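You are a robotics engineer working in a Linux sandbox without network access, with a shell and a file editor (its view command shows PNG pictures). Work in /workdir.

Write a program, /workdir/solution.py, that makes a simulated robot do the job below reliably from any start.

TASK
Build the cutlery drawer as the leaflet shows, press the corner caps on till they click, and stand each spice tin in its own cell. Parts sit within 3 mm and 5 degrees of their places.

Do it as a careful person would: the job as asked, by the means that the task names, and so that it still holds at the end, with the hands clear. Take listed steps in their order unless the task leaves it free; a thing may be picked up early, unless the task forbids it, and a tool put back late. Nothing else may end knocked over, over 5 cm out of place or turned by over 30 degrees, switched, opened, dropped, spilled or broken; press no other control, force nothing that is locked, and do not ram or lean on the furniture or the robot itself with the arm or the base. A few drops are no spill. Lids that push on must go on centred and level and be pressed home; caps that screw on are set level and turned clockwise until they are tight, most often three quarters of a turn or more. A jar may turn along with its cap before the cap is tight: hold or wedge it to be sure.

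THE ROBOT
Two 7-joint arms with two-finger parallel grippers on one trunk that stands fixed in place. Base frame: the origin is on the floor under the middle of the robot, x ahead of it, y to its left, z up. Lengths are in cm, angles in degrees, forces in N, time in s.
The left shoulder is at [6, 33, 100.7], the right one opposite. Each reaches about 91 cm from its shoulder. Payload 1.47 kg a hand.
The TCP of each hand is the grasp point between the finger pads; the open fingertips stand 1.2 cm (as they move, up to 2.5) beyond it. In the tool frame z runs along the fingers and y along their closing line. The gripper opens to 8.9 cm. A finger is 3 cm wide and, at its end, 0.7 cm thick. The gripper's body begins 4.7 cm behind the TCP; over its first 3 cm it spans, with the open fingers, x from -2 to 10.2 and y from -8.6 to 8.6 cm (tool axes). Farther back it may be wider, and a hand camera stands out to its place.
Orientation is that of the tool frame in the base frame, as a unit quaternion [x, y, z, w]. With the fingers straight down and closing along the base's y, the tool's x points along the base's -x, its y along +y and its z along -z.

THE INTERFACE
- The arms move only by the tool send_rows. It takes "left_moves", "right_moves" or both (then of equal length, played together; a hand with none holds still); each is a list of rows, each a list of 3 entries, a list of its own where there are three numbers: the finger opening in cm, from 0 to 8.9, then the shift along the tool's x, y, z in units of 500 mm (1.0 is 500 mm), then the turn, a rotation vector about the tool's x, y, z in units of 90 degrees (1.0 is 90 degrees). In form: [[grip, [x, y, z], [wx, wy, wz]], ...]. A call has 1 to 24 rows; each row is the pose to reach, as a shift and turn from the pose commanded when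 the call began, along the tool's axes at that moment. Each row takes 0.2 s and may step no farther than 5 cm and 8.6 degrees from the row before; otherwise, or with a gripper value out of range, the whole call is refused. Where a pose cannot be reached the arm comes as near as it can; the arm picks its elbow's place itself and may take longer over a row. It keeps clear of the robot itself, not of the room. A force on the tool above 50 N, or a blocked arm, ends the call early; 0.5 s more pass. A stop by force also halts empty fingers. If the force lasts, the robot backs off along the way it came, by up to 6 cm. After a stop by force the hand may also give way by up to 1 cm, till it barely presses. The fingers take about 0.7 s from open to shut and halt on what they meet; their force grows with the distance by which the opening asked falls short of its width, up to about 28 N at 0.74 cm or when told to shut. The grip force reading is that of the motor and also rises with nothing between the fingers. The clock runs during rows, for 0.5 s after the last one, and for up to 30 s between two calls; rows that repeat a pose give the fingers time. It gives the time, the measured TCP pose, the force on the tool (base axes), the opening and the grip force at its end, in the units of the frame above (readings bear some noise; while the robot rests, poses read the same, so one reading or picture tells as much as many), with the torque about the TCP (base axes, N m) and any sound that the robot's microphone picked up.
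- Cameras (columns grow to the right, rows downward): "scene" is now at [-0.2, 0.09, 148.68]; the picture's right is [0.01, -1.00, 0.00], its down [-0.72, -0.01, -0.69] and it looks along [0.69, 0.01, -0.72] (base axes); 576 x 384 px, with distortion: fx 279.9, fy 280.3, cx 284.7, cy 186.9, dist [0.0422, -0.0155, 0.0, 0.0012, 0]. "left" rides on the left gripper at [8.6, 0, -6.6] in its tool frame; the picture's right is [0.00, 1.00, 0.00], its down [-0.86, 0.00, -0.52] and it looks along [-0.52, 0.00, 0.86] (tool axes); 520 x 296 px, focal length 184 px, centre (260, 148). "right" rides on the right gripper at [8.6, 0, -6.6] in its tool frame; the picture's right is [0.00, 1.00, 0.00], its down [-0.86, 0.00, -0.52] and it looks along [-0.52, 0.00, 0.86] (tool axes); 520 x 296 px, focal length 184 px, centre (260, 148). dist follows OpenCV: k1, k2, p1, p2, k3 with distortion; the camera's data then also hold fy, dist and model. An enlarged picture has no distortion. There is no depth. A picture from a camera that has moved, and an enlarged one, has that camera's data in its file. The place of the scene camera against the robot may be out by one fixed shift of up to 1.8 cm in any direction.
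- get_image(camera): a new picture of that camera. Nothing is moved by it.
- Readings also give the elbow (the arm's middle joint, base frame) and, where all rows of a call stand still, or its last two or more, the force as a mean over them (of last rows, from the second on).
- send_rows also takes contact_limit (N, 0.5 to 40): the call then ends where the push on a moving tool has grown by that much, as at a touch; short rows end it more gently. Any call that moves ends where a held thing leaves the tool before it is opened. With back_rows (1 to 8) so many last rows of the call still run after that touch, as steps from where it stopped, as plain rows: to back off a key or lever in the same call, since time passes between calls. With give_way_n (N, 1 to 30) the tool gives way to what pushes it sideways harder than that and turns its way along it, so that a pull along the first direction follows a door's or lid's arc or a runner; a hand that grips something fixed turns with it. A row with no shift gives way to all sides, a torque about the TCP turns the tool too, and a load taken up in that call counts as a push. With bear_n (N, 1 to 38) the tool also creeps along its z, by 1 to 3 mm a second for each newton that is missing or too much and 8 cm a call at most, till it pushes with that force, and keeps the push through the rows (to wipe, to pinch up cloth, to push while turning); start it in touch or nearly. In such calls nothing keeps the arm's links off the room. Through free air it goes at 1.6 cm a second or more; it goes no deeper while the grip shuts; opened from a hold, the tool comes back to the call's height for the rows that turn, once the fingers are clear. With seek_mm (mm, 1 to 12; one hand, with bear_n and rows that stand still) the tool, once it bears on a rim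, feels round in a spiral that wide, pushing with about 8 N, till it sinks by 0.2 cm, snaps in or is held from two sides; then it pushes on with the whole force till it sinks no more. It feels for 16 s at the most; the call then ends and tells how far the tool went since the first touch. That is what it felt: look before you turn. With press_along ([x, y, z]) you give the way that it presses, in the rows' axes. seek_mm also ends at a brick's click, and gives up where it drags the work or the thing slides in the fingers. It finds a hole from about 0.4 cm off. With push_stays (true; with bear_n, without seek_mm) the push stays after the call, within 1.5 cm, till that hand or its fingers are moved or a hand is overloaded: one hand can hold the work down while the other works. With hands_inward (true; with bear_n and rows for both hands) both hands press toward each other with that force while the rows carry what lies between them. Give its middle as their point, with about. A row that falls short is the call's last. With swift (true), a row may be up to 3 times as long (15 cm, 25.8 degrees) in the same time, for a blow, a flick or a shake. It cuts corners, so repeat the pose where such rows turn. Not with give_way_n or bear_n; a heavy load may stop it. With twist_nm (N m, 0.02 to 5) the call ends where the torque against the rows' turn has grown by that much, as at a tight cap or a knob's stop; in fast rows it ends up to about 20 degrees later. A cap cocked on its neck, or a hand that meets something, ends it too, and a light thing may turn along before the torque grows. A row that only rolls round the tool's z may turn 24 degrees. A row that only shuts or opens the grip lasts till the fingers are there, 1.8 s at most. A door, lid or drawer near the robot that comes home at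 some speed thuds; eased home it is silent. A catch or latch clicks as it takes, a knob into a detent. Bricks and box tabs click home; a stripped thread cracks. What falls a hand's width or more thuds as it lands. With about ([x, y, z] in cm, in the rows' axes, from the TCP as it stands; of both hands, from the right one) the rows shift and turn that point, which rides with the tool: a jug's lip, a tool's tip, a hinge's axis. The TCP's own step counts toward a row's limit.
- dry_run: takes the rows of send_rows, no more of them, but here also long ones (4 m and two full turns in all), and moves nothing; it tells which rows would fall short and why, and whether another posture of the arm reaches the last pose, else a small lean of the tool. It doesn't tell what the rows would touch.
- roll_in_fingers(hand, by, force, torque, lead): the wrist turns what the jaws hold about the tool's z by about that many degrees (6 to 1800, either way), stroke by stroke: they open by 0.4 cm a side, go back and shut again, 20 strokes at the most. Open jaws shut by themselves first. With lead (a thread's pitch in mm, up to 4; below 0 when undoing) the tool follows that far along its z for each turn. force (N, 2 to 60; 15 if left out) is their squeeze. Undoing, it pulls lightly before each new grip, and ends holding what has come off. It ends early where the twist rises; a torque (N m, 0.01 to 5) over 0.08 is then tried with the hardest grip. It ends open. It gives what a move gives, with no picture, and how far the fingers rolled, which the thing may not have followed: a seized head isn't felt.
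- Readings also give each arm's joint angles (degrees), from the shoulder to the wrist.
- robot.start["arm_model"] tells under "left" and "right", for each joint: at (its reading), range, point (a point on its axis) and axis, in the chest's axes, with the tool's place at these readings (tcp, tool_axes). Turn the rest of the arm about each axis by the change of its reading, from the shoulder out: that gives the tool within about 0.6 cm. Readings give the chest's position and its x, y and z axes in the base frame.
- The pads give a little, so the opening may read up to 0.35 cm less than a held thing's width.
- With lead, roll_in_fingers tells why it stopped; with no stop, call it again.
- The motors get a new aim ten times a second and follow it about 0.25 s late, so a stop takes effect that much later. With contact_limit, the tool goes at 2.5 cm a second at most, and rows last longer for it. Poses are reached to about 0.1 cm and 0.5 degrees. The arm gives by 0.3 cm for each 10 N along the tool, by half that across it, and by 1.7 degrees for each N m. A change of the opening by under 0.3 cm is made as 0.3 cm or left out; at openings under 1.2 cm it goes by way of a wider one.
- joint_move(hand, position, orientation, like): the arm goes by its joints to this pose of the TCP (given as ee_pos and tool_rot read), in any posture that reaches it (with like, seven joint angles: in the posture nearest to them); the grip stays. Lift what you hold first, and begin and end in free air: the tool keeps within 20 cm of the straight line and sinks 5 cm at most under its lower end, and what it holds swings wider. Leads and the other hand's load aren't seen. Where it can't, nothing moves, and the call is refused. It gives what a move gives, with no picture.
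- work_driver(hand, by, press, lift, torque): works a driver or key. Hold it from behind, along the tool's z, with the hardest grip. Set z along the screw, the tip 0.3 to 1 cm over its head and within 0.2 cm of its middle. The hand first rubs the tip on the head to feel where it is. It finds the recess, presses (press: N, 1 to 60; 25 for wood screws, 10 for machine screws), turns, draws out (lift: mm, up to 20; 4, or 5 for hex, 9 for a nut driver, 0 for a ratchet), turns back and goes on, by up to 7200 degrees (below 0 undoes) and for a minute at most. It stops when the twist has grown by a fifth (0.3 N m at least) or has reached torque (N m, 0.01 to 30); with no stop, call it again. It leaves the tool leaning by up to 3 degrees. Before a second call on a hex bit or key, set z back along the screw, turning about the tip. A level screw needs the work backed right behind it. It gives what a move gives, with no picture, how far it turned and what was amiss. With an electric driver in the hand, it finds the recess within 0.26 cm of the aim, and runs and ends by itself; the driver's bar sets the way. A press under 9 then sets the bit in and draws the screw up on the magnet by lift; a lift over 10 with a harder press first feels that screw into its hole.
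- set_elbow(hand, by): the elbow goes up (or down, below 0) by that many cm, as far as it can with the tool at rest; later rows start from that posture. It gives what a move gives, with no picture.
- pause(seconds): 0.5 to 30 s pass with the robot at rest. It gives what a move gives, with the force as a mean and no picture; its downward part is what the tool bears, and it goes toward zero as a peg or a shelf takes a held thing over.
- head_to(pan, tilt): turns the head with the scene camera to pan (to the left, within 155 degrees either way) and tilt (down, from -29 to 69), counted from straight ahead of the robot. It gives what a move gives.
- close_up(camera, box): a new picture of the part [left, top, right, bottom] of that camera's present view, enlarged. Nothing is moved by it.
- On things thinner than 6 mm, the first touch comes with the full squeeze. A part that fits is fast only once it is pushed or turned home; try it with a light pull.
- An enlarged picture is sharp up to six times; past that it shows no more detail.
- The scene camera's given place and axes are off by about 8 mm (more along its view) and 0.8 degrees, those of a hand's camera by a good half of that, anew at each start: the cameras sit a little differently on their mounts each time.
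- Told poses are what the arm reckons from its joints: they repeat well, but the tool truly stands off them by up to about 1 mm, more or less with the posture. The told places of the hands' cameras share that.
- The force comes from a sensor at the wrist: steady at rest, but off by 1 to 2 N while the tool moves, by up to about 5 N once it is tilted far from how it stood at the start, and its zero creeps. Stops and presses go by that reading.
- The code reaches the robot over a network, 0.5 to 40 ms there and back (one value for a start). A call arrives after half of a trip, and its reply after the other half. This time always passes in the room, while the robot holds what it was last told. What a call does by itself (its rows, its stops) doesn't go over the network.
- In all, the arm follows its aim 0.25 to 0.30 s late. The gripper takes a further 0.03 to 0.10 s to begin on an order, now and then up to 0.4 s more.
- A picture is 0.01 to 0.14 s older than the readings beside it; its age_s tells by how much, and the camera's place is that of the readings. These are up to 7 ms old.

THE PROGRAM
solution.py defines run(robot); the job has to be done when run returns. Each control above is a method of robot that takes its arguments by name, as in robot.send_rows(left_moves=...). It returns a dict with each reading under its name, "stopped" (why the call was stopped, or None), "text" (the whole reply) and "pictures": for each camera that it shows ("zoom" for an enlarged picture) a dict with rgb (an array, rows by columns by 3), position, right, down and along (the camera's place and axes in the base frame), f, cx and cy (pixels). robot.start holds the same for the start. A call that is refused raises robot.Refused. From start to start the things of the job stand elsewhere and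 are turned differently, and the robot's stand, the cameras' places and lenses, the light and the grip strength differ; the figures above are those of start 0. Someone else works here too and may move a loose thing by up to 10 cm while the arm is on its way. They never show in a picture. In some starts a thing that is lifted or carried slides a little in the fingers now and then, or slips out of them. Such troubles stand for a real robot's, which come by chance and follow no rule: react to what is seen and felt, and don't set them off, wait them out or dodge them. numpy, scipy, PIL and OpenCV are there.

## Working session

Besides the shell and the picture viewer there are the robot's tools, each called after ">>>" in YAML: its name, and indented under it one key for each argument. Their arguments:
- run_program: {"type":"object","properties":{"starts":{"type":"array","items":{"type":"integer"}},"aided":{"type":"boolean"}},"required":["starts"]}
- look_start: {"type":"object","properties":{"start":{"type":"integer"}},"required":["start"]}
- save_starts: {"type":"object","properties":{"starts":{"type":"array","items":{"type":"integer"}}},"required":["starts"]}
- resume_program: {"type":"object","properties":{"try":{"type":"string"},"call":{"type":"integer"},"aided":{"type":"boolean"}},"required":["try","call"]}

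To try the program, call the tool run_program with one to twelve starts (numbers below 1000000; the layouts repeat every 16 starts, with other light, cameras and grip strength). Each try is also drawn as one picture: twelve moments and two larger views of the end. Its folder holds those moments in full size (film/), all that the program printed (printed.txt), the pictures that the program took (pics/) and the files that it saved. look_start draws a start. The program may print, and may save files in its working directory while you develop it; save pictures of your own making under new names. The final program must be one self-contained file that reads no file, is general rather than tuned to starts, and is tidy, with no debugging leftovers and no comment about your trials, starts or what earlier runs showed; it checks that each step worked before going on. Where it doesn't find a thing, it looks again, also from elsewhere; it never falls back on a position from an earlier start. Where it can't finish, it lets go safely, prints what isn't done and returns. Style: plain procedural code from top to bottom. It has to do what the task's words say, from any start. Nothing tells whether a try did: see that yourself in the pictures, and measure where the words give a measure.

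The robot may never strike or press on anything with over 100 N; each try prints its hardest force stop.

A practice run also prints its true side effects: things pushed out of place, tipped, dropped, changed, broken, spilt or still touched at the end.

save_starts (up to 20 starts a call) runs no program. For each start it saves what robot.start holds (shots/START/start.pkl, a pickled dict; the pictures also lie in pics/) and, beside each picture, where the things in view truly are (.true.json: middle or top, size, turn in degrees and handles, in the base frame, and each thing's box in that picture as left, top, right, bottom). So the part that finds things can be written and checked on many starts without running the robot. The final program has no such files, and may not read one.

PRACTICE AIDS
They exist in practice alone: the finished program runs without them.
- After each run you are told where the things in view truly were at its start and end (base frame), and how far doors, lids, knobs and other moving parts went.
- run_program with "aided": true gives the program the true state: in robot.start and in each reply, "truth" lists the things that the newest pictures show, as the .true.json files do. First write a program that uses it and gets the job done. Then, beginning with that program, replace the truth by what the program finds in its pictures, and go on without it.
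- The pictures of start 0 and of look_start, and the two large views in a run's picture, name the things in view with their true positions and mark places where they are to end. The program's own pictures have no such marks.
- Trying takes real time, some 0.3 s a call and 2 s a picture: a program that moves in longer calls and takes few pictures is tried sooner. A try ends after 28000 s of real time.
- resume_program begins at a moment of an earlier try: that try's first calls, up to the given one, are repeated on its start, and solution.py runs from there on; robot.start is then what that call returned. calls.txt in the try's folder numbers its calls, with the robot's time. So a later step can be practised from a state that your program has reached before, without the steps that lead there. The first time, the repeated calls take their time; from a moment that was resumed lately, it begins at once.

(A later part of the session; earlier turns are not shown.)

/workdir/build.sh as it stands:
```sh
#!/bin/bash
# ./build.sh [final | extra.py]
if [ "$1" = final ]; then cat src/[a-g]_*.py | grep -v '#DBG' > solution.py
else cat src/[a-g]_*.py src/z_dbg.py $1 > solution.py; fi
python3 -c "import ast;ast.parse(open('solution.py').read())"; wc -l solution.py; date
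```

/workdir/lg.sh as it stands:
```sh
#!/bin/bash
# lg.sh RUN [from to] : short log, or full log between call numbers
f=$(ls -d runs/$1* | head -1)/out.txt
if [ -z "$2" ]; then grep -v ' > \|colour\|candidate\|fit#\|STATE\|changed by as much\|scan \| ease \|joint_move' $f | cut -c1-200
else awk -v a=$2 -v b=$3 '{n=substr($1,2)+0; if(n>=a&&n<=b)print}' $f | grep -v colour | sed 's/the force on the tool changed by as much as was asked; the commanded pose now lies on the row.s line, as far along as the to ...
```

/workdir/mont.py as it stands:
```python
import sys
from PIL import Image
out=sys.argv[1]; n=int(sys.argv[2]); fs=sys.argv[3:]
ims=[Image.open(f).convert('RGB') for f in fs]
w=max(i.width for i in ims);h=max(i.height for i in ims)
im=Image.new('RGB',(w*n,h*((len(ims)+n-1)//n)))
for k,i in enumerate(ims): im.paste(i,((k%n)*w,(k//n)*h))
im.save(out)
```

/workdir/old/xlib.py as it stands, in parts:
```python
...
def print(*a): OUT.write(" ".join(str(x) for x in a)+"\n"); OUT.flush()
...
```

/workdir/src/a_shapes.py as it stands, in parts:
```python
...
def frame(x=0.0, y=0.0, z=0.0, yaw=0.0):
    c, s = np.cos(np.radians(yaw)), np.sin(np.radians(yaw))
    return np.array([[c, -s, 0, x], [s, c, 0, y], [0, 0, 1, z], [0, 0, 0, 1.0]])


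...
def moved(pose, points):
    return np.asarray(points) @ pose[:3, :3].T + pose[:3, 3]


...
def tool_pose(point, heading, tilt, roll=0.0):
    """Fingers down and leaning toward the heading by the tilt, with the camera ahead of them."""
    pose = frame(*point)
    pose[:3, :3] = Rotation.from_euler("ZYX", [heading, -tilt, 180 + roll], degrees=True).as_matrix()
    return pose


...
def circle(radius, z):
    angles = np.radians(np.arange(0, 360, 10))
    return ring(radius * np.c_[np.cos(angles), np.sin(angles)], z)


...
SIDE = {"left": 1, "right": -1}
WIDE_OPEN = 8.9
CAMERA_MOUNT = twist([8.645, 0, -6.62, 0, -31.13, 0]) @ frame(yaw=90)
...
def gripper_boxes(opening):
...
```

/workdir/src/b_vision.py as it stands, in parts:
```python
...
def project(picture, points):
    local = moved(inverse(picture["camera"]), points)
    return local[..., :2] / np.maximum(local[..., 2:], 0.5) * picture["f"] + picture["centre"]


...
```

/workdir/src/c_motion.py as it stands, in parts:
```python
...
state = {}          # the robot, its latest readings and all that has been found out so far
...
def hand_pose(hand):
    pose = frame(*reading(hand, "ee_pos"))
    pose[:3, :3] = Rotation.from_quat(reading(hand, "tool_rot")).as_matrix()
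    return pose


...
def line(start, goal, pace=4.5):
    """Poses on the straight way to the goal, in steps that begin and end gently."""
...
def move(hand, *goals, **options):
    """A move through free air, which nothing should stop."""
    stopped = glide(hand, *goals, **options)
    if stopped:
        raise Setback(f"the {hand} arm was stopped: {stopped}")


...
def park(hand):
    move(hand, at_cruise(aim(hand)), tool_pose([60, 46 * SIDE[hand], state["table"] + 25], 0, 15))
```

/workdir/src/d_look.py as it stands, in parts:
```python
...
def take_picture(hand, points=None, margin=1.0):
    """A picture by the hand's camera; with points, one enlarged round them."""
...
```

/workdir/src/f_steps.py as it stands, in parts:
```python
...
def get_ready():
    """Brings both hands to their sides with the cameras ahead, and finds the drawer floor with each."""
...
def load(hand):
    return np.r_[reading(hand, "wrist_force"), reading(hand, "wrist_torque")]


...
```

```bash
cd /workdir && ./lg.sh 019_start0 | grep -v 'press' | cut -c1-150 | sed -n '20,200p'
```

```text
[196 233s] plan post (63.81 38.92 74.07 y1.8) 1.50 left -0.09 [ 1.78  5.   -0.  ] [8.37 5.   0.  ] True
[204 243s] picked post 2.59 28.1
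[207 249s] hold shift 9.27
[212 252s] lined up [ 0.07  0.    0.08  0.01 -0.23  0.13]
[218 262s] set_down 0.00 [-0.9  0.1  0.6]
[222 266s] confirm front left post [ 0.01  0.01 -0.04 -0.03 -0.   -0.32] 1.00
[227 272s] plan post (91.03 38.23 74.08 y35.2) 7.37 left -0.87 [35.2 60.   0. ] [-81.68  60.     0.  ] True
[242 289s] plan post (91.03 38.19 74.08 y34.7) 7.27 left -0.87 [34.74 60.    0.  ] [-81.68  60.     0.  ] True
[257 306s] plan post (91.05 38.21 74.08 y34.3) 7.20 left -0.87 [34.26 60.   -0.  ] [-81.68  60.     0.  ] True
[272 323s] plan post (91.06 38.20 74.08 y34.4) 7.25 left -0.87 [34.41 60.   -0.  ] [-81.68  60.     0.  ] True
[281 335s] picked post 2.59 28.1
[285 343s] hold shift 1.08
[291 348s] lined up [ 0.08 -0.01  0.09 -0.6  -0.86 -0.06]
[300 362s] set_down 0.13 [-0.9  1.3  2.5]
[304 367s] confirm back left post [-0.02  0.03  0.01  0.06  0.04 -0.29] 1.00
[304 367s] plan long wall (69.52 20.22 74.48 y-0.6 lean0.4) 8.06 left -0.59 [-0.89 36.    0.49] [-81.4  36.    0. ] True
[315 380s] picked long wall 0.81 27.8
[319 388s] hold shift 8.03
[325 392s] lined up [ 0.1   0.02  0.04 -0.67 -0.78  0.2 ]
[343 418s] set_down 0.24 [ 0.  -0.1  0.9]
[349 423s] confirm back wall [-0.06 -0.08  0.03  0.01  0.03 -0.16] 1.00
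[349 423s] plan long wall (69.58 24.18 74.48 y-0.6) 2.89 left -0.59 [-0.67 36.    0.1 ] [-81.59  36.     0.  ] True
[360 435s] picked long wall 0.81 27.6
[364 443s] hold shift 10.73
[370 447s] lined up [ 0.01 -0.03  0.12 -0.56 -0.78 -0.09]
[387 472s] set_down 0.55 [-0.8  0.5 -0.5]
[387 472s] SETBACK front wall it does not go all the way down
[391 477s] hold shift 8.82
[397 481s] lined up [ 0.02 -0.07  0.11 -0.56 -0.78  0.02]
[413 503s] set_down 0.51 [ 0.   0.4 -0.1]
[413 503s] SETBACK front wall it does not go all the way down
[417 508s] hold shift 8.82
[423 512s] lined up [ 0.08 -0.01  0.07 -0.56 -0.78  0.04]
[439 534s] set_down 0.44 [-1.   0.1 -0.2]
[445 538s] confirm front wall [ 0.09 -0.01  0.08  0.   -0.04  0.26] 0.97
[445 538s] plan short wall (69.54 32.14 74.48 y-0.6) 5.74 left -0.59 [-0.38 36.   -0.36] [ 8.08 36.   -0.  ] True
[450 544s] SETBACK right wall the short wall is not where it was
[458 548s] plan short wall (69.53 28.25 74.48 y-0.6 lean0.4) 5.52 left -0.59 [-0.95 36.    0.55] [ 8.08 36.   -0.  ] True
[467 558s] picked short wall 0.81 27.6
[470 563s] hold shift 0.87
[476 568s] lined up [ 0.04 -0.12  0.   -0.95  0.69 -0.07]
[494 593s] set_down 0.59 [-0.3 -0.1  0.5]
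[494 593s] SETBACK right wall it does not go all the way down
[498 598s] hold shift 1.27
[504 602s] lined up [-0.04 -0.14  0.06 -0.95  0.69  0.02]
[520 624s] set_down 0.48 [-0.1 -0.8  0.3]
[526 628s] confirm right wall [ 0.07 -0.09  0.01  0.01 -0.01 -0.16] 1.00
[526 628s] plan short wall (67.89 32.24 74.48 y-1.2) 0.55 left -0.59 [-1.29 36.    0.15] [ 8.17 36.    0.  ] True
[537 641s] picked short wall 0.81 27.9
[540 646s] hold shift 0.69
[546 650s] lined up [ 0.   -0.09 -0.01 -0.96  0.59 -0.14]
[563 675s] set_down 0.10 [-1.2  0.3  1.7]
[569 679s] confirm left wall [ 0.08 -0.13  0.01  0.01 -0.   -0.13] 1.00
[575 688s] plan cap (62.81 46.78 74.08 y52.9) 17.04 left 0.00 [-37.1  20.    0. ] [-22.01  20.    -0.  ] False
[583 700s] picked cap 2.81 28.1
[586 706s] hold shift 0.54
[591 714s] set_down 0.45 [-0.4 -0.2  0.7]
[593 717s] plan cap (63.60 -1.31 75.66 y68.0) 6.44 right 0.00 [-22.01  25.    -0.  ] [ 7.99 25.    0.  ] True
[602 732s] picked cap 2.81 28.3
[605 737s] hold shift 0.26
[609 739s] lined up [-0.01  0.1  -0.07  0.34  0.25 -0.02]
[613 748s] set_down 0.22 [0. 0. 1.]
[618 753s]    ! send_rows ['heard: snap']
[623 759s] confirm back right cap [ 0.01 -0.09  0.06  0.   -0.    0.06] 1.00
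[628 765s] plan cap (73.11 47.27 74.08 y23.5) 1.71 left -0.34 [23.54 20.   -0.  ] [-81.36  20.     0.  ] True
[637 776s] picked cap 2.81 28.3
[641 784s] hold shift 0.21
[647 788s] lined up [ 0.05 -0.02  0.03 -0.53 -0.65  0.01]
[651 794s] set_down 0.40 [0.4 0.2 0.7]
[655 798s]    ! send_rows ['heard: snap']
[660 804s] confirm front right cap [ 0.04  0.09  0.05 -0.    0.   -0.49] 1.00
[663 809s] plan cap (56.02 45.76 74.08 y69.0) 2.63 left -0.09 [69.  5.  0.] [-81.95   5.     0.  ] True
[672 822s] picked cap 2.83 27.5
[676 830s] hold shift 0.78
[682 835s] lined up [ 0.07  0.04  0.08 -0.45 -0.99  0.25]
[686 841s] set_down 0.15 [0.5 0.6 3.1]
[689 844s]    ! send_rows ['heard: snap']
[694 849s] confirm front left cap [ 0.04  0.07  0.01 -0.   -0.    0.16] 1.00
[697 854s] plan cap (83.02 40.93 74.08 y-0.1) 2.41 left -0.50 [-0.1 30.  -0. ] [ 7.89 30.   -0.  ] True
[705 864s] picked cap 2.81 27.5
[708 869s] hold shift 0.90
[714 873s] lined up [-0.06 -0.03 -0.02 -0.74  0.44 -0.27]
[718 879s] set_down 0.12 [0.3 1.9 3.2]
[721 882s]    ! send_rows ['heard: snap']
[726 888s] confirm back left cap [ 0.03  0.1   0.1  -0.   -0.   -0.71] 1.00
[726 888s] plan rail (69.35 -22.22 74.38 y-0.1) 6.93 right -0.59 [-0.22 36.    0.21] [98.14 36.    0.  ] True
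[736 901s] picked rail 0.81 28.3
[740 909s] hold shift 5.38
[745 912s] lined up [ 0.01  0.06 -0.01  0.23 -0.11  0.01]
[763 944s] SETBACK cross rail it does not go in
[767 949s] hold shift 5.76
[772 952s] lined up [ 0.04  0.02 -0.    0.23 -0.11  0.07]
[790 984s] SETBACK cross rail it does not go in
[794 988s] hold shift 4.85
[800 992s] lined up [-0.06  0.02 -0.07  0.23 -0.11 -0.01]
[817 1014s] set_down 0.66 [ 1.4 -0.5  1.1]
[817 1014s] SETBACK cross rail it does not go all the way down
[821 1018s] hold shift 4.26
[826 1022s] lined up [ 0.01  0.02  0.02  0.23 -0.11  0.08]
[843 1044s] set_down 0.67 [ 1.9 -1.2  1. ]
[843 1044s] SETBACK cross rail it does not go all the way down
```

```bash
cd /workdir && python3 mont.py m1.png 2 runs/019_start2/fit087.jpg runs/019_start2/fit088.jpg runs/019_start2/fit090.jpg runs/019_start2/fit092.jpg; ls runs/019_start2/film
```

```text
00_0s.png
01_27s.png
02_51s.png
03_88s.png
04_110s.png
05_138s.png
06_173s.png
07_217s.png
08_271s.png
09_373s.png
10_463s.png
11_558s.png
```

View /workdir/m1.png

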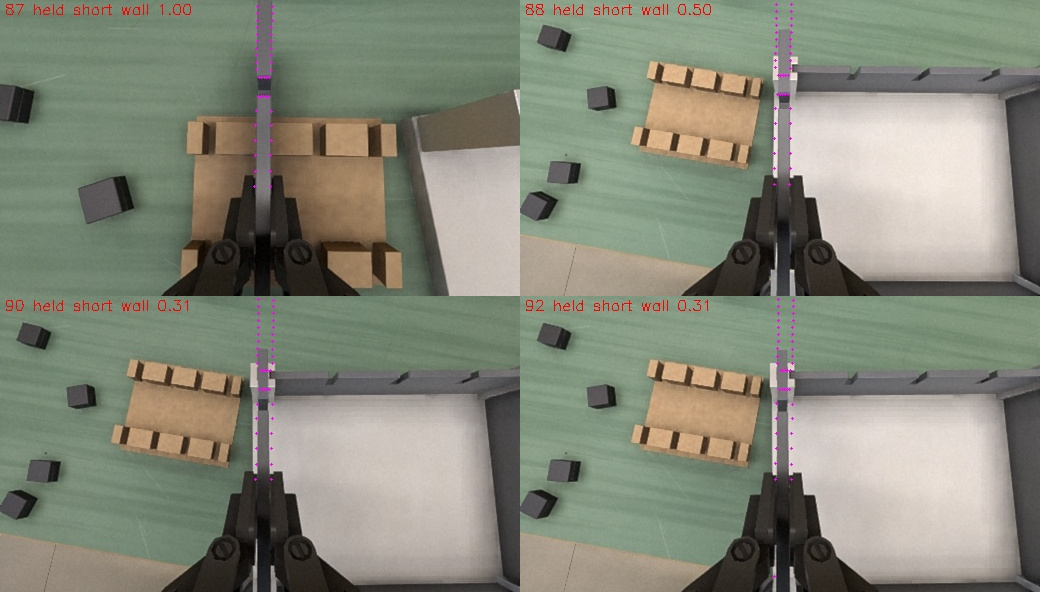

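View /workdir/runs/019_start2/film.png

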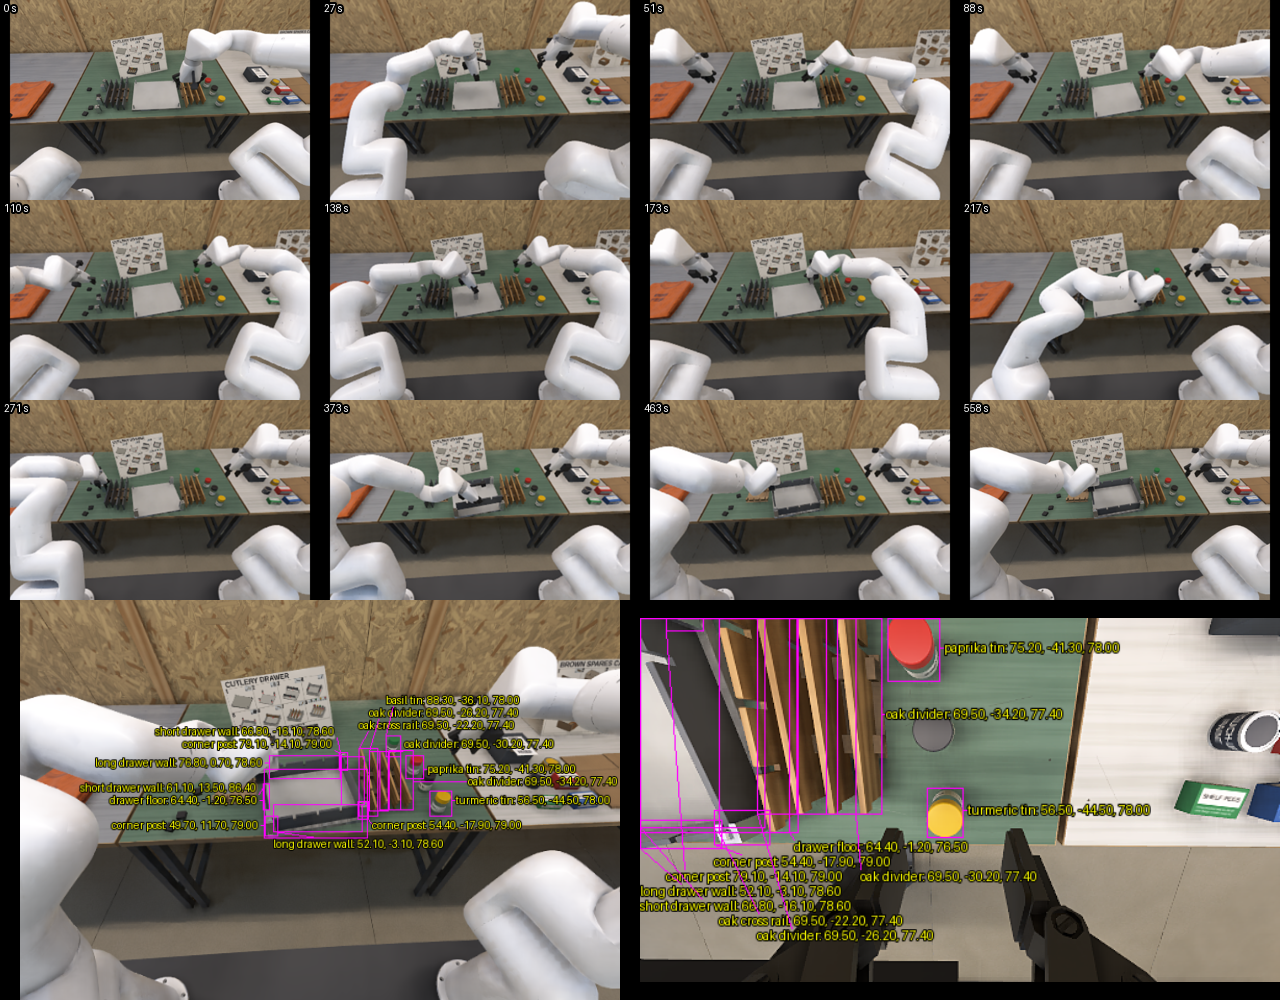

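```bash
cd /workdir && ./lg.sh 019_start0 227 292 | grep -v 'candidate\|scan\|fit#' | cut -c1-200
```

```text
[227 272s] plan post (91.03 38.23 74.08 y35.2) 7.37 left -0.87 [35.2 60. 0. ] [-81.68 60. 0. ] True
[228 276s] > left 15 [90.3 37.69 84.05] [35.83 59.73 -0.45] e [ 0. -0.01 -0.05] [ 0.63 -0.27 -0.45] 4.59 [0.2, -0.3, 0.4] [-0.01, 0.06, 0.06] [ 17 72 -35 54 -38 18 85]
[230 277s] > left 2 [90.3 37.68 84.06] [35.83 59.73 -0.45] e [ 0. -0.02 -0.04] [ 0.63 -0.27 -0.45] 3.40 [0.3, -0.4, 0.3] [0.01, 0.06, 0.07] [ 17 72 -35 54 -38 18 85]
[231 278s] > left 1 [90.3 37.69 84.06] [35.83 59.73 -0.45] e [ 0. -0.01 -0.04] [ 0.37 -0.27 -0.45] 3.40 [0.3, -0.3, 0.3] [0.0, 0.06, 0.06] [ 17 72 -35 54 -38 18 85]
[232 280s] ! send_rows ["stopped in row 3 (left hand): TOUCH"]
[232 280s] > left 3 [90.41 37.73 80.41] [36.21 59.2 -0.75] e [ 0.11 0.03 -0. ] [ 0.76 -0.8 -0.75] 3.40 [0.3, -0.3, 2.2] [-0.09, 0.25, 0.06] [ 16 77 -35 50 -36 19 86]
[232 280s] SETBACK back left post the left arm was stopped: stopped in row 3 (left hand): TOUCH
[233 283s] > left 9 [90.45 37.79 91.38] [36.18 59.42 -0.69] e [ 0.15 0.09 -0.12] [ 0.72 -0.58 -0.69] 3.40 [-0.2, -0.1, 0.7] [-0.04, 0.07, 0.0] [ 16 64 -31 56 -35 22 77]
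[234 283s] > right 1 [ 60. -45.99 99.05] [ 0.13 14.82 -0.13] e [0. 0.01 0.05] [ 0.13 -0.18 -0.13] 4.91 [-0.2, 0.1, 0.1] [-0.01, -0.02, -0.01] [-67 9 55 111 -5 49 -10]
[234 283s] STATE saved back left post
[235 286s] > left 12 [87.73 38.26 90.64] [ 0.56 33.93 -0.65] e [ 0.13 0.06 -0.06] [ 0.56 -0.07 -0.65] 8.88 [0.2, -0.2, 0.1] [0.04, 0.03, 0.03] [-15 58 20 56 -20 35 4]
[239 289s] > left 7 [87.7 38.25 90.67] [ 0.56 33.93 -0.65] e [ 0.1 0.05 -0.03] [ 0.56 -0.07 -0.65] 8.88 [0.1, -0.1, 0.2] [0.02, 0.03, 0.02] [-15 58 20 56 -20 35 4]
[242 289s] plan post (91.03 38.19 74.08 y34.7) 7.27 left -0.87 [34.74 60. 0. ] [-81.68 60. 0. ] True
[243 293s] > left 15 [90.46 37.72 83.97] [35.46 59.45 -0.82] e [ 0.16 0.02 -0.13] [ 0.72 -0.55 -0.82] 4.51 [-0.4, -0.2, 0.5] [-0.01, 0.04, 0.0] [ 17 72 -36 54 -34 17 83]
[245 294s] > left 2 [90.46 37.71 83.98] [35.46 59.45 -0.82] e [ 0.16 0.01 -0.12] [ 0.72 -0.55 -0.82] 3.32 [-0.5, -0.1, 0.5] [-0.02, 0.02, -0.02] [ 17 72 -36 54 -34 17 83]
[246 295s] > left 1 [90.45 37.75 83.98] [36.43 59.46 -0.83] e [ 0.15 0.05 -0.12] [ 0.87 -0.54 -0.83] 3.32 [-0.2, -0.3, 0.4] [-0.01, 0.03, 0.02] [ 17 72 -36 54 -34 18 83]
[247 297s] ! send_rows ["stopped in row 3 (left hand): TOUCH"]
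[247 297s] > left 3 [90.53 37.71 80.15] [36.67 59. -0.97] e [ 0.23 0.01 -0. ] [ 1.11 -1. -0.97] 3.32 [-0.3, -0.6, 1.3] [-0.02, 0.11, 0.05] [ 16 78 -37 49 -33 19 85]
[247 297s] SETBACK back left post the left arm was stopped: stopped in row 3 (left hand): TOUCH
[248 300s] > left 9 [90.57 37.84 91.45] [36.58 59.16 -0.96] e [ 0.27 0.14 -0.05] [ 1.02 -0.84 -0.96] 3.32 [0.2, 0.1, 0.1] [-0.01, 0.02, 0.0] [ 17 64 -33 56 -32 22 75]
[249 301s] > right 1 [ 60. -45.98 99.05] [ 0.13 14.82 -0.13] e [0. 0.02 0.05] [ 0.13 -0.18 -0.13] 4.91 [-0.4, 0.2, 0.2] [-0.02, -0.05, -0.02] [-67 9 55 111 -5 49 -10]
[249 301s] STATE saved back left post
[250 304s] > left 12 [87.91 38.36 90.67] [ 0.99 33.71 -0.9 ] e [ 0.31 0.16 -0.03] [ 0.99 -0.29 -0.9 ] 8.88 [0.1, -0.5, 0.3] [0.07, 0.04, 0.05] [-14 58 18 54 -18 36 4]
[254 306s] > left 7 [87.9 38.35 90.67] [ 0.99 33.71 -0.9 ] e [ 0.3 0.15 -0.03] [ 0.99 -0.29 -0.9 ] 8.88 [0.1, 0.1, -0.1] [-0.01, 0.02, 0.0] [-14 58 18 54 -18 36 4]
[257 306s] plan post (91.05 38.21 74.08 y34.3) 7.20 left -0.87 [34.26 60. -0. ] [-81.68 60. 0. ] True
[258 310s] > left 15 [90.56 37.77 84.02] [35.28 59.46 -1.01] e [ 0.26 0.07 -0.08] [ 1.02 -0.54 -1.01] 4.56 [-0.1, -0.4, 0.4] [0.01, 0.04, 0.04] [ 18 73 -37 54 -31 16 80]
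[260 311s] > left 2 [90.56 37.77 84.03] [35.28 59.46 -1.01] e [ 0.26 0.07 -0.07] [ 1.02 -0.54 -1.01] 3.35 [-0.2, -0.3, 0.6] [-0.02, 0.05, 0.03] [ 18 73 -37 54 -31 16 80]
[261 312s] > left 1 [90.56 37.86 83.99] [36.39 59.36 -1.06] e [ 0.26 0.06 -0.11] [ 1.09 -0.64 -1.06] 3.35 [0.2, -0.1, 0.3] [-0.01, 0.05, 0.04] [ 18 73 -38 54 -30 18 81]
[262 315s] ! send_rows ["stopped in row 3 (left hand): TOUCH"]
[262 315s] > left 3 [90.63 37.75 80.03] [36.33 58.81 -1.11] e [ 0.33 -0.05 -0. ] [ 1.03 -1.19 -1.11] 3.35 [0.2, -0.1, 1.2] [-0.07, 0.13, 0.04] [ 16 79 -38 49 -29 18 82]
[262 315s] SETBACK back left post the left arm was stopped: stopped in row 3 (left hand): TOUCH
[263 317s] > left 9 [90.7 38.02 91.53] [36.18 58.92 -1.07] e [0.4 0.22 0.03] [ 0.88 -1.08 -1.07] 3.35 [0.2, -0.2, 0.4] [0.0, 0.05, 0.04] [ 17 65 -34 56 -28 22 72]
[264 318s] > right 1 [ 60. -45.98 99.05] [ 0.13 14.82 -0.13] e [0. 0.02 0.05] [ 0.13 -0.18 -0.13] 4.91 [-0.4, 0.2, 0.2] [-0.02, -0.05, -0.02] [-67 9 55 111 -5 49 -10]
[264 318s] STATE saved back left post
[265 321s] > left 12 [88. 38.4 90.73] [ 0.88 33.46 -1.34] e [0.4 0.2 0.03] [ 0.88 -0.54 -1.34] 8.88 [0.1, -0.3, 0.1] [0.04, 0.03, 0.04] [-13 58 17 53 -16 37 2]
[269 323s] > left 7 [88.09 38.36 90.71] [ 0.88 33.46 -1.34] e [0.49 0.16 0.01] [ 0.88 -0.54 -1.34] 8.88 [-0.1, -0.1, 0.4] [0.02, 0.01, 0.02] [-13 59 17 53 -16 37 2]
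[272 323s] plan post (91.06 38.20 74.08 y34.4) 7.25 left -0.87 [34.41 60. -0. ] [-81.68 60. 0. ] True
[273 327s] > left 15 [90.66 37.73 84.09] [35.73 58.94 -1.23] e [ 0.36 0.03 -0.01] [ 1.32 -1.06 -1.23] 4.59 [0.2, -0.4, 0.6] [0.0, 0.09, 0.07] [ 18 73 -38 54 -28 17 78]
[275 328s] > left 2 [90.66 37.73 84.09] [35.73 58.94 -1.23] e [ 0.36 0.03 -0.01] [ 1.32 -1.06 -1.23] 3.40 [0.3, -0.4, 0.7] [-0.01, 0.1, 0.08] [ 18 73 -38 54 -28 17 78]
[276 329s] > left 1 [90.66 37.82 84.05] [36.04 58.86 -1.11] e [ 0.36 0.02 -0.05] [ 1.07 -1.14 -1.11] 3.40 [-0.1, -0.2, 0.4] [-0.01, 0.05, 0.03] [ 18 73 -38 53 -27 18 78]
[277 332s] > left 3 [90.69 37.76 79.92] [35.98 58.49 -1.08] e [ 0.39 -0.04 0.32] [ 1.01 -1.51 -1.08] 3.35 [1.4, 0.0, 4.0] [-0.19, 0.42, 0.09] [ 16 79 -39 49 -27 17 80]
[278 333s] > left 2 [90.4 37.75 79.55] [35.98 58.49 -1.08] e [ 0.4 -0.05 0.15] [ 1.01 -1.51 -1.08] 3.40 [0.8, -0.2, 3.4] [-0.17, 0.39, 0.08] [ 17 79 -39 51 -27 16 81]
[279 334s] > left 2 [90.29 37.74 79.6 ] [36.16 58.47 -1.18] e [ 0.39 -0.06 0.2 ] [ 1.19 -1.53 -1.18] 3.40 [0.7, -0.2, 3.1] [-0.16, 0.36, 0.07] [ 17 79 -40 51 -27 16 82]
[280 335s] > left 2 [90.31 37.74 79.63] [35.76 58.73 -0.92] e [ 0.41 -0.06 0.23] [ 0.8 -1.27 -0.92] 2.59 [0.6, 0.3, 3.8] [-0.15, 0.34, 0.02] [ 18 79 -40 51 -27 16 82]
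[281 335s] picked post 2.59 28.1
[282 336s] > left 4 [90.31 37.8 82.38] [35.85 59.05 -0.92] e [ 0.41 0. -0.02] [ 0.88 -0.95 -0.92] 2.59 [0.3, -1.0, 0.2] [0.04, 0.09, 0.12] [ 19 75 -40 54 -27 16 80]
[283 342s] > left 24 [74.52 20.54 86.43] [-80.28 59.65 -1.46] e [0.42 0.04 0.43] [ 1.06 0.92 -1.19] 2.59 [0.0, 0.0, 0.0] [0.07, 0.01, 0.03] [-46 96 92 72 -42 61 -70]
[284 343s] > left 4 [74.52 20.56 86.45] [-80.28 59.65 -1.46] e [0.42 0.06 0.45] [ 1.06 0.92 -1.19] 2.59 [0.1, -0.1, 0.1] [0.09, 0.02, 0.01] [-46 96 92 72 -42 61 -70]
[285 343s] hold shift 1.08
[288 345s] > left 1 [75.09 16.56 86.22] [-80.04 59.61 -1.41] e [0.39 0.16 0.52] [ 1.03 0.88 -1.15] 2.59 [0.5, 0.2, -0.7] [-0.02, 0.03, -0.04] [-42 96 91 72 -42 57 -68]
[289 346s] > left 3 [75.09 16.45 85.53] [-80.09 59.58 -1.47] e [0.39 0.05 0.53] [ 0.97 0.85 -1.2 ] 2.59 [0.0, 0.1, 0.0] [0.06, 0.01, 0.01] [-42 96 90 72 -42 56 -69]
[290 347s] > left 2 [74.93 16.44 85.08] [-80.09 59.58 -1.47] e [0.43 0.04 0.48] [ 0.97 0.85 -1.2 ] 2.59 [-0.2, 0.0, -0.2] [0.04, -0.01, 0.03] [-42 96 90 72 -42 56 -69]
[291 348s] > left 2 [74.8 16.46 85.08] [-80.09 59.58 -1.47] e [0.4 0.06 0.48] [ 0.97 0.85 -1.2 ] 2.59 [-0.1, -0.1, -0.2] [0.06, 0.01, 0.02] [-42 96 90 73 -42 56 -69]
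[291 348s] lined up [ 0.08 -0.01 0.09 -0.6 -0.86 -0.06]
[292 349s] > left 3 [74.81 16.44 84.94] [-80.09 59.58 -1.47] e [0.41 0.04 0.54] [ 0.97 0.85 -1.2 ] 2.59 [0.1, -0.1, -0.3] [0.03, 0.01, 0.0] [-42 97 90 73 -42 56 -69]
[292 349s] ease 3.74 [ 0.03 0.2 -0.1 ] [-0. -0.03 -0.02] [0.02 0.06] 0
```

```bash
cd /workdir && cat > t1.py <<'E'
import numpy as np, glob
from scipy.spatial.transform import Rotation as R
np.set_printoptions(suppress=True, precision=2, linewidth=200)
X=[];Y=[]
for d in sorted(glob.glob('runs/019*')):
    rows=[l.split() for l in open(d+'/aims.txt')]
    touch=[];f=False
    for l in open(d+'/out.txt'):
        if "row's line" in l: f=True
        if 'joint_move' in l: f='J'+l.split()[3]
        if '      >' in l: touch.append(f); f=False
    for h in ('left','right'):
        segs=[[]]; stops=[]
        for r,t in zip(rows,touch):
            if t=='J'+h: segs.append([]); stops.append(None)
            if r[0]!=h: continue
            v=np.array(r[1:],float);A=v[:12].reshape(3,4);M=v[12:24].reshape(3,4)
            e=R.from_matrix(M[:,:3]@A[:,:3].T).as_rotvec(degrees=True)
            if t is True: stops.append((e,segs[-1][-1] if segs[-1] else e)); segs.append([])
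            else: segs[-1].append(e)
        for a,s,b in zip(segs,stops,segs[1:]):
            if s is not None and len(a)>8 and len(b)>8:
                a=np.mean(np.unique(np.round(a,1),axis=0),0);b=np.mean(np.unique(np.round(b,1),axis=0),0)
                for i in range(3): X.append([a[i],s[0][i],s[1][i]]);Y.append(b[i])
                print(d[-2:],h,a,s[1],s[0],b)
X=np.array(X);Y=np.array(Y);c=np.linalg.lstsq(X,Y,rcond=None)[0];print(c,np.std(Y-X@c),np.std(Y-X[:,0]),np.std(Y-X[:,1]))
E
python3 t1.py | tail -40
```

```text
t1 left [-0.08 -0.13  0.13] [-0.07 -0.15  0.07] [-0.11 -0.15  0.18] [-0.03 -0.2   0.24]
t1 left [-0.03 -0.2   0.24] [0.04 0.04 0.42] [0.03 0.02 0.34] [-0.14 -0.15  0.19]
t1 left [-0.14 -0.15  0.19] [-0.16 -0.26 -0.1 ] [-0.48 -0.29 -0.1 ] [-0.37 -0.19  0.07]
t1 left [-0.37 -0.19  0.07] [-0.04 -0.12  0.1 ] [-0.04 -0.08  0.26] [-0.12 -0.17  0.2 ]
t1 left [-0.12 -0.17  0.2 ] [-0.15 -0.02  0.22] [-0.04 -0.01  0.26] [-0.1  -0.39  0.23]
t1 right [-0.06  0.07 -0.03] [-0.03  0.08  0.33] [-0.03  0.08  0.33] [ 0.12 -0.69  0.27]
t1 right [-0.03  0.02  0.07] [0.01 0.   0.16] [-0.09 -0.11  0.12] [-0.06 -0.04  0.06]
t1 right [-0.06 -0.04  0.06] [-0.11 -0.01  0.23] [-0.1  -0.12  0.22] [-0.02  0.    0.07]
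t1 right [-0.02  0.    0.07] [0.   0.   0.12] [ 0.02 -0.22  0.12] [-0.06 -0.05  0.03]
t1 right [-0.06 -0.05  0.03] [ 0.07 -0.03  0.11] [ 0.03 -0.04  0.21] [-0.07 -0.01  0.12]
t1 right [-0.07 -0.01  0.12] [ 0.01 -0.08  0.07] [ 0.41 -0.16 -0.17] [-0.02 -0.03  0.06]
t1 right [-0.02 -0.03  0.06] [-0.04 -0.07  0.14] [ 0.04 -0.15  0.03] [ 0.17 -0.02 -0.1 ]
t2 left [-0.13  0.02 -0.15] [ 0.11 -0.16 -0.01] [ 0.11 -0.16 -0.01] [0.04 0.01 0.02]
t2 left [0.04 0.01 0.02] [0.09 0.12 0.02] [0.1  0.   0.02] [0.02 0.02 0.09]
t2 left [0.02 0.02 0.09] [-0.05  0.08  0.22] [-0.03 -0.08  0.24] [0.11 0.   0.02]
t2 left [0.11 0.   0.02] [-0.02  0.01  0.02] [-0.11 -0.05  0.12] [ 0.11  0.16 -0.07]
t2 left [ 0.11  0.16 -0.07] [ 0.09  0.24 -0.23] [ 0.22 -0.11 -0.03] [ 0.12 -0.   -0.13]
t2 left [ 0.12 -0.   -0.13] [0.05 0.12 0.07] [0.05 0.12 0.07] [-0.04 -0.09 -0.04]
t2 right [0.02 0.02 0.12] [0.08 0.26 0.25] [0.06 0.12 0.37] [0.07 0.1  0.27]
t4 left [-0.24 -0.06  0.  ] [-0.16 -0.12  0.07] [-0.05 -0.11  0.09] [-0.11  0.03  0.04]
t4 left [-0.11  0.03  0.04] [-0.12 -0.01  0.08] [-0.12 -0.01  0.08] [-0.04 -0.    0.04]
t4 left [-0.04 -0.    0.04] [-0.01  0.15 -0.08] [-0.12  0.11  0.03] [ 0.01 -0.2   0.06]
t4 left [ 0.01 -0.2   0.06] [-0.04 -0.16  0.2 ] [-0.1  -0.39  0.28] [-0.01 -0.03  0.06]
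t4 left [-0.01 -0.03  0.06] [ 0.09 -0.08  0.1 ] [ 0.09 -0.08  0.1 ] [ 0.06 -0.07 -0.12]
t4 left [ 0.06 -0.07 -0.12] [-0.02 -0.11 -0.07] [ 0.09 -0.21 -0.04] [ 0.05 -0.16  0.13]
t4 left [ 0.05 -0.16  0.13] [ 0.14 -0.02  0.2 ] [0.13 0.01 0.19] [ 0.04 -0.04  0.09]
t4 left [ 0.04 -0.04  0.09] [0.02 0.05 0.05] [0.02 0.05 0.05] [ 0.11 -0.01 -0.16]
t4 left [ 0.11 -0.01 -0.16] [ 0.12 -0.13 -0.26] [ 0.04 -0.19 -0.09] [-0.02 -0.14 -0.21]
t4 left [-0.02 -0.14 -0.21] [ 0.07  0.09 -0.43] [-0.08 -0.08 -0.34] [-0.02 -0.17 -0.12]
t4 left [-0.02 -0.17 -0.12] [-0.09 -0.18 -0.18] [-0.08 -0.3  -0.18] [-0.03 -0.22 -0.23]
t4 right [-0.03 -0.02 -0.02] [ 0.11  0.09 -0.06] [ 0.02  0.09 -0.2 ] [-0.07 -0.04  0.1 ]
t4 right [-0.07 -0.04  0.1 ] [-0.15 -0.1   0.41] [-0.1  -0.43  0.29] [-0.06 -0.36  0.09]
t4 right [-0.06 -0.36  0.09] [-0.08 -0.15  0.34] [ 0.1  -0.11  0.27] [ 0.07 -0.19  0.08]
t4 right [ 0.07 -0.19  0.08] [ 0.04 -0.32  0.04] [ 0.   -0.33  0.15] [ 0.01 -0.25  0.14]
t4 right [ 0.01 -0.25  0.14] [-0.13 -0.12  0.18] [-0.24 -0.13  0.14] [-0.09 -0.16  0.01]
t4 right [-0.09 -0.16  0.01] [-0.16 -0.12 -0.14] [-0.16 -0.12 -0.14] [-0.08 -0.28  0.  ]
t4 right [-0.08 -0.28  0.  ] [-0.   -0.25 -0.06] [ 0.29 -0.3  -0.05] [ 0.04 -0.14  0.06]
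t4 right [ 0.04 -0.14  0.06] [-0.11 -0.14  0.27] [-0.01 -0.11  0.31] [-0.09 -0.18  0.04]
t4 right [-0.09 -0.18  0.04] [-0.05 -0.28 -0.05] [-0.01 -0.38 -0.07] [ 0.13 -0.22  0.03]
[ 0.49  0.36 -0.12] 0.10840543259119759 0.12241298015085274 0.1470192940622686
```

```bash
cd /workdir
cat > r.py <<'E'
def run(robot):
    state.update({"robot": robot, "reading": dict(robot.start), "opening": dict.fromkeys(SIDE, WIDE_OPEN),
                  "mount": dict.fromkeys(SIDE, CAMERA_MOUNT), "table as seen": {}, "held": {}, "loose": [], "heard": [], "hints": [],
                  "lens": robot.start.get("pictures"), "racks": [], "built": {"floor": {"kind": "floor", "pose": frame()}}})
    state["aim"] = {hand: hand_pose(hand) for hand in SIDE}
    get_ready()
    log=[]
    park("left"); park("right")
    move("right", tool_pose([52,-18,98],80,90), rest=3)
    state["opening"]["left"]=3.4
    for h,t in ((0,20),(-90,0)):
        move("left", tool_pose([55,8,92],h,t), rest=4)
        p=take_picture("right"); log.append((p,hand_pose("left")))
    pickle.dump(log,open("log.pkl","wb"))
E
./build.sh r.py
```

```text
1199 solution.py
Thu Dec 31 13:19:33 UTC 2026
```

>>> run_program:
  starts: [3]
  aided: true

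```text
start 3: the program crashed; ended at 59 s after 34 calls; force stops 0; side effects: none; picture: runs/020_start3/film.png
truly, at the start (base frame, cm): drawer floor middle [65.8, -1.4, 76.5], turned -87.0 degrees; corner post middle [53.5, 31.8, 77.4], turned -58.0 degrees; corner post middle [65.6, 38.0, 77.4], turned -78.0 degrees; corner post middle [76.9, 36.6, 77.4], turned -112.0 degrees; corner post middle [84.7, 38.4, 77.4], turned -114.0 degrees; long drawer wall middle [69.5, 20.2, 77.4], turned 0.0 degrees; short drawer wall middle [69.5, 28.2, 77.4], turned 0.0 degrees; long drawer wall middle [69.5, 24.2, 77.4], turned 0.0 degrees; short drawer wall middle [69.5, 32.2, 77.4], turned 0.0 degrees; oak cross rail middle [69.5, -22.2, 77.4], turned 0.0 degrees; oak divider middle [69.5, -26.2, 77.4], turned 0.0 degrees; oak divider middle [69.5, -30.2, 77.4], turned 0.0 degrees; oak divider middle [69.5, -34.2, 77.4], turned 0.0 degrees; paprika tin middle [71.5, -44.0, 78.0], turned -89.0 degrees; turmeric tin middle [56.0, -42.8, 78.0], turned -114.0 degrees; basil tin middle [78.5, -40.3, 78.0], turned -109.0 degrees
truly, at the end (base frame, cm): drawer floor middle [65.8, -1.4, 76.5], turned -87.0 degrees; corner post middle [53.5, 31.8, 77.4], turned -58.0 degrees; corner post middle [65.6, 38.0, 77.4], turned -78.0 degrees; corner post middle [76.9, 36.6, 77.4], turned -112.0 degrees; corner post middle [84.7, 38.4, 77.4], turned -114.0 degrees; long drawer wall middle [69.5, 20.2, 77.4], turned 0.0 degrees; short drawer wall middle [69.5, 28.2, 77.4], turned 0.0 degrees; long drawer wall middle [69.5, 24.2, 77.4], turned 0.0 degrees; short drawer wall middle [69.5, 32.2, 77.4], turned 0.0 degrees; oak cross rail middle [69.5,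 -22.2, 77.4], turned 0.0 degrees; oak divider middle [69.5, -26.2, 77.4], turned 0.0 degrees; oak divider middle [69.5, -30.2, 77.4], turned 0.0 degrees; oak divider middle [69.5, -34.2, 77.4], turned 0.0 degrees; paprika tin middle [71.5, -44.0, 78.0], turned -89.0 degrees; turmeric tin middle [56.0, -42.8, 78.0], turned -114.0 degrees; basil tin middle [78.5, -40.3, 78.0], turned -109.0 degrees
solution.py:409: UserWarning: Gimbal lock detected. Setting third angle to zero since it is not possible to uniquely determine all angles.
  path += line(path[-1], frame(*(goal[:3, 3].round(1) - goal[:3, 3])) @ goal, pace)
Traceback (most recent call last):
  File "solution.py", line 1194, in run
    move("right", tool_pose([52,-18,98],80,90), rest=3)
    ~~~~^^^^^^^^^^^^^^^^^^^^^^^^^^^^^^^^^^^^^^^^^^^^^^^
  File "solution.py", line 415, in move
    stopped = glide(hand, *goals, **options)
  File "solution.py", line 410, in glide
    return follow({hand: path[1:] + path[-1:] * rest}, **options)
  File "solution.py", line 384, in follow
    reply = call("send_rows", **moves, **options)
  File "solution.py", line 330, in call
    reply = getattr(state["robot"], control)(**arguments)
Refused: row 8 steps farther than a row can; nothing moved
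```

```bash
cd /workdir && sed -i 's/\[52,-18,98\],80,90/[52,-18,102],80,85/' r.py && ./build.sh r.py
```

```text
1199 solution.py
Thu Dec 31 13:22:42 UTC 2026
```

>>> run_program:
  starts: [3]
  aided: true

```text
start 3: the program ran to its end; ended at 71 s after 38 calls; force stops 0; side effects: none; picture: runs/021_start3/film.png
truly, at the start (base frame, cm): drawer floor middle [65.8, -1.4, 76.5], turned -87.0 degrees; corner post middle [53.5, 31.8, 77.4], turned -58.0 degrees; corner post middle [65.6, 38.0, 77.4], turned -78.0 degrees; corner post middle [76.9, 36.6, 77.4], turned -112.0 degrees; corner post middle [84.7, 38.4, 77.4], turned -114.0 degrees; long drawer wall middle [69.5, 20.2, 77.4], turned 0.0 degrees; short drawer wall middle [69.5, 28.2, 77.4], turned 0.0 degrees; long drawer wall middle [69.5, 24.2, 77.4], turned 0.0 degrees; short drawer wall middle [69.5, 32.2, 77.4], turned 0.0 degrees; oak cross rail middle [69.5, -22.2, 77.4], turned 0.0 degrees; oak divider middle [69.5, -26.2, 77.4], turned 0.0 degrees; oak divider middle [69.5, -30.2, 77.4], turned 0.0 degrees; oak divider middle [69.5, -34.2, 77.4], turned 0.0 degrees; paprika tin middle [71.5, -44.0, 78.0], turned -89.0 degrees; turmeric tin middle [56.0, -42.8, 78.0], turned -114.0 degrees; basil tin middle [78.5, -40.3, 78.0], turned -109.0 degrees
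truly, at the end (base frame, cm): drawer floor middle [65.8, -1.4, 76.5], turned -87.0 degrees; corner post middle [53.5, 31.8, 77.4], turned -58.0 degrees; corner post middle [65.6, 38.0, 77.4], turned -78.0 degrees; corner post middle [76.9, 36.6, 77.4], turned -112.0 degrees; corner post middle [84.7, 38.4, 77.4], turned -114.0 degrees; long drawer wall middle [69.5, 20.2, 77.4], turned 0.0 degrees; short drawer wall middle [69.5, 28.2, 77.4], turned 0.0 degrees; long drawer wall middle [69.5, 24.2, 77.4], turned 0.0 degrees; short drawer wall middle [69.5, 32.2, 77.4], turned 0.0 degrees; oak cross rail middle [69.5, -22.2, 77.4], turned 0.0 degrees; oak divider middle [69.5, -26.2, 77.4], turned 0.0 degrees; oak divider middle [69.5, -30.2, 77.4], turned 0.0 degrees; oak divider middle [69.5, -34.2, 77.4], turned 0.0 degrees; turmeric tin middle [56.0, -42.8, 78.0], turned -114.0 degrees; pepper tin middle [65.2, -43.2, 78.0], turned -98.0 degrees; corner cap middle [57.4, 48.1, 74.7], turned -123.0 degrees
```

```bash
cd /workdir && cat st.py && cat > t1.py <<'E'
from st import *
import pickle
log=pickle.load(open('runs/021_start3/log.pkl','rb'))
ims=[]
for p,T in log:
    S=3
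    im=cv2.resize(p['rgb'].astype(np.uint8)[...,::-1],None,fx=S,fy=S,interpolation=cv2.INTER_CUBIC)
    im=(255*(im/255.)**.6).astype(np.uint8)
    for b in gripper_boxes(3.4)[:3]:
        c=np.array([[x,y,z] for x in b[:2] for y in b[2:4] for z in b[4:]])
        px=(project(p,moved(T,c))+.5)*S
        for i in range(8):
            for j in (1,2,4):
                if i<i^j: cv2.line(im,tuple(px[i].astype(int)),tuple(px[i^j].astype(int)),(255,0,255),1)
    u=(project(p,moved(T,[-5.4,0,-9.3]))+.5)*S; cv2.circle(im,tuple(u.astype(int)),4,(0,0,255),-1)
    u=(project(p,T[:3,3])+.5)*S
    ims.append(im[:700,int(u[0])-330:int(u[0])+330])
cv2.imwrite('m1.png',np.hstack(ims))
E
python3 t1.py
```

```text
import pickle,glob,sys
exec(''.join(open(f).read() for f in sorted(glob.glob('/workdir/src/[a-g]_*.py'))))
np.set_printoptions(suppress=True, precision=2, linewidth=250)
def dbg(*a): print(*a)
def dbg_fit(*a): pass
def show(T): return "(%.2f %.2f %.2f y%.1f)"%(*T[:3,3],yaw_of(T))
def load_state(run,n):
    old=pickle.load(open(f'/workdir/runs/{run}/state{n}.pkl','rb'))
    state.update(old); state['reading']={'arm_model':old['arm_model'],'chest position':old.get('chest',[0,0,100.7])}
```

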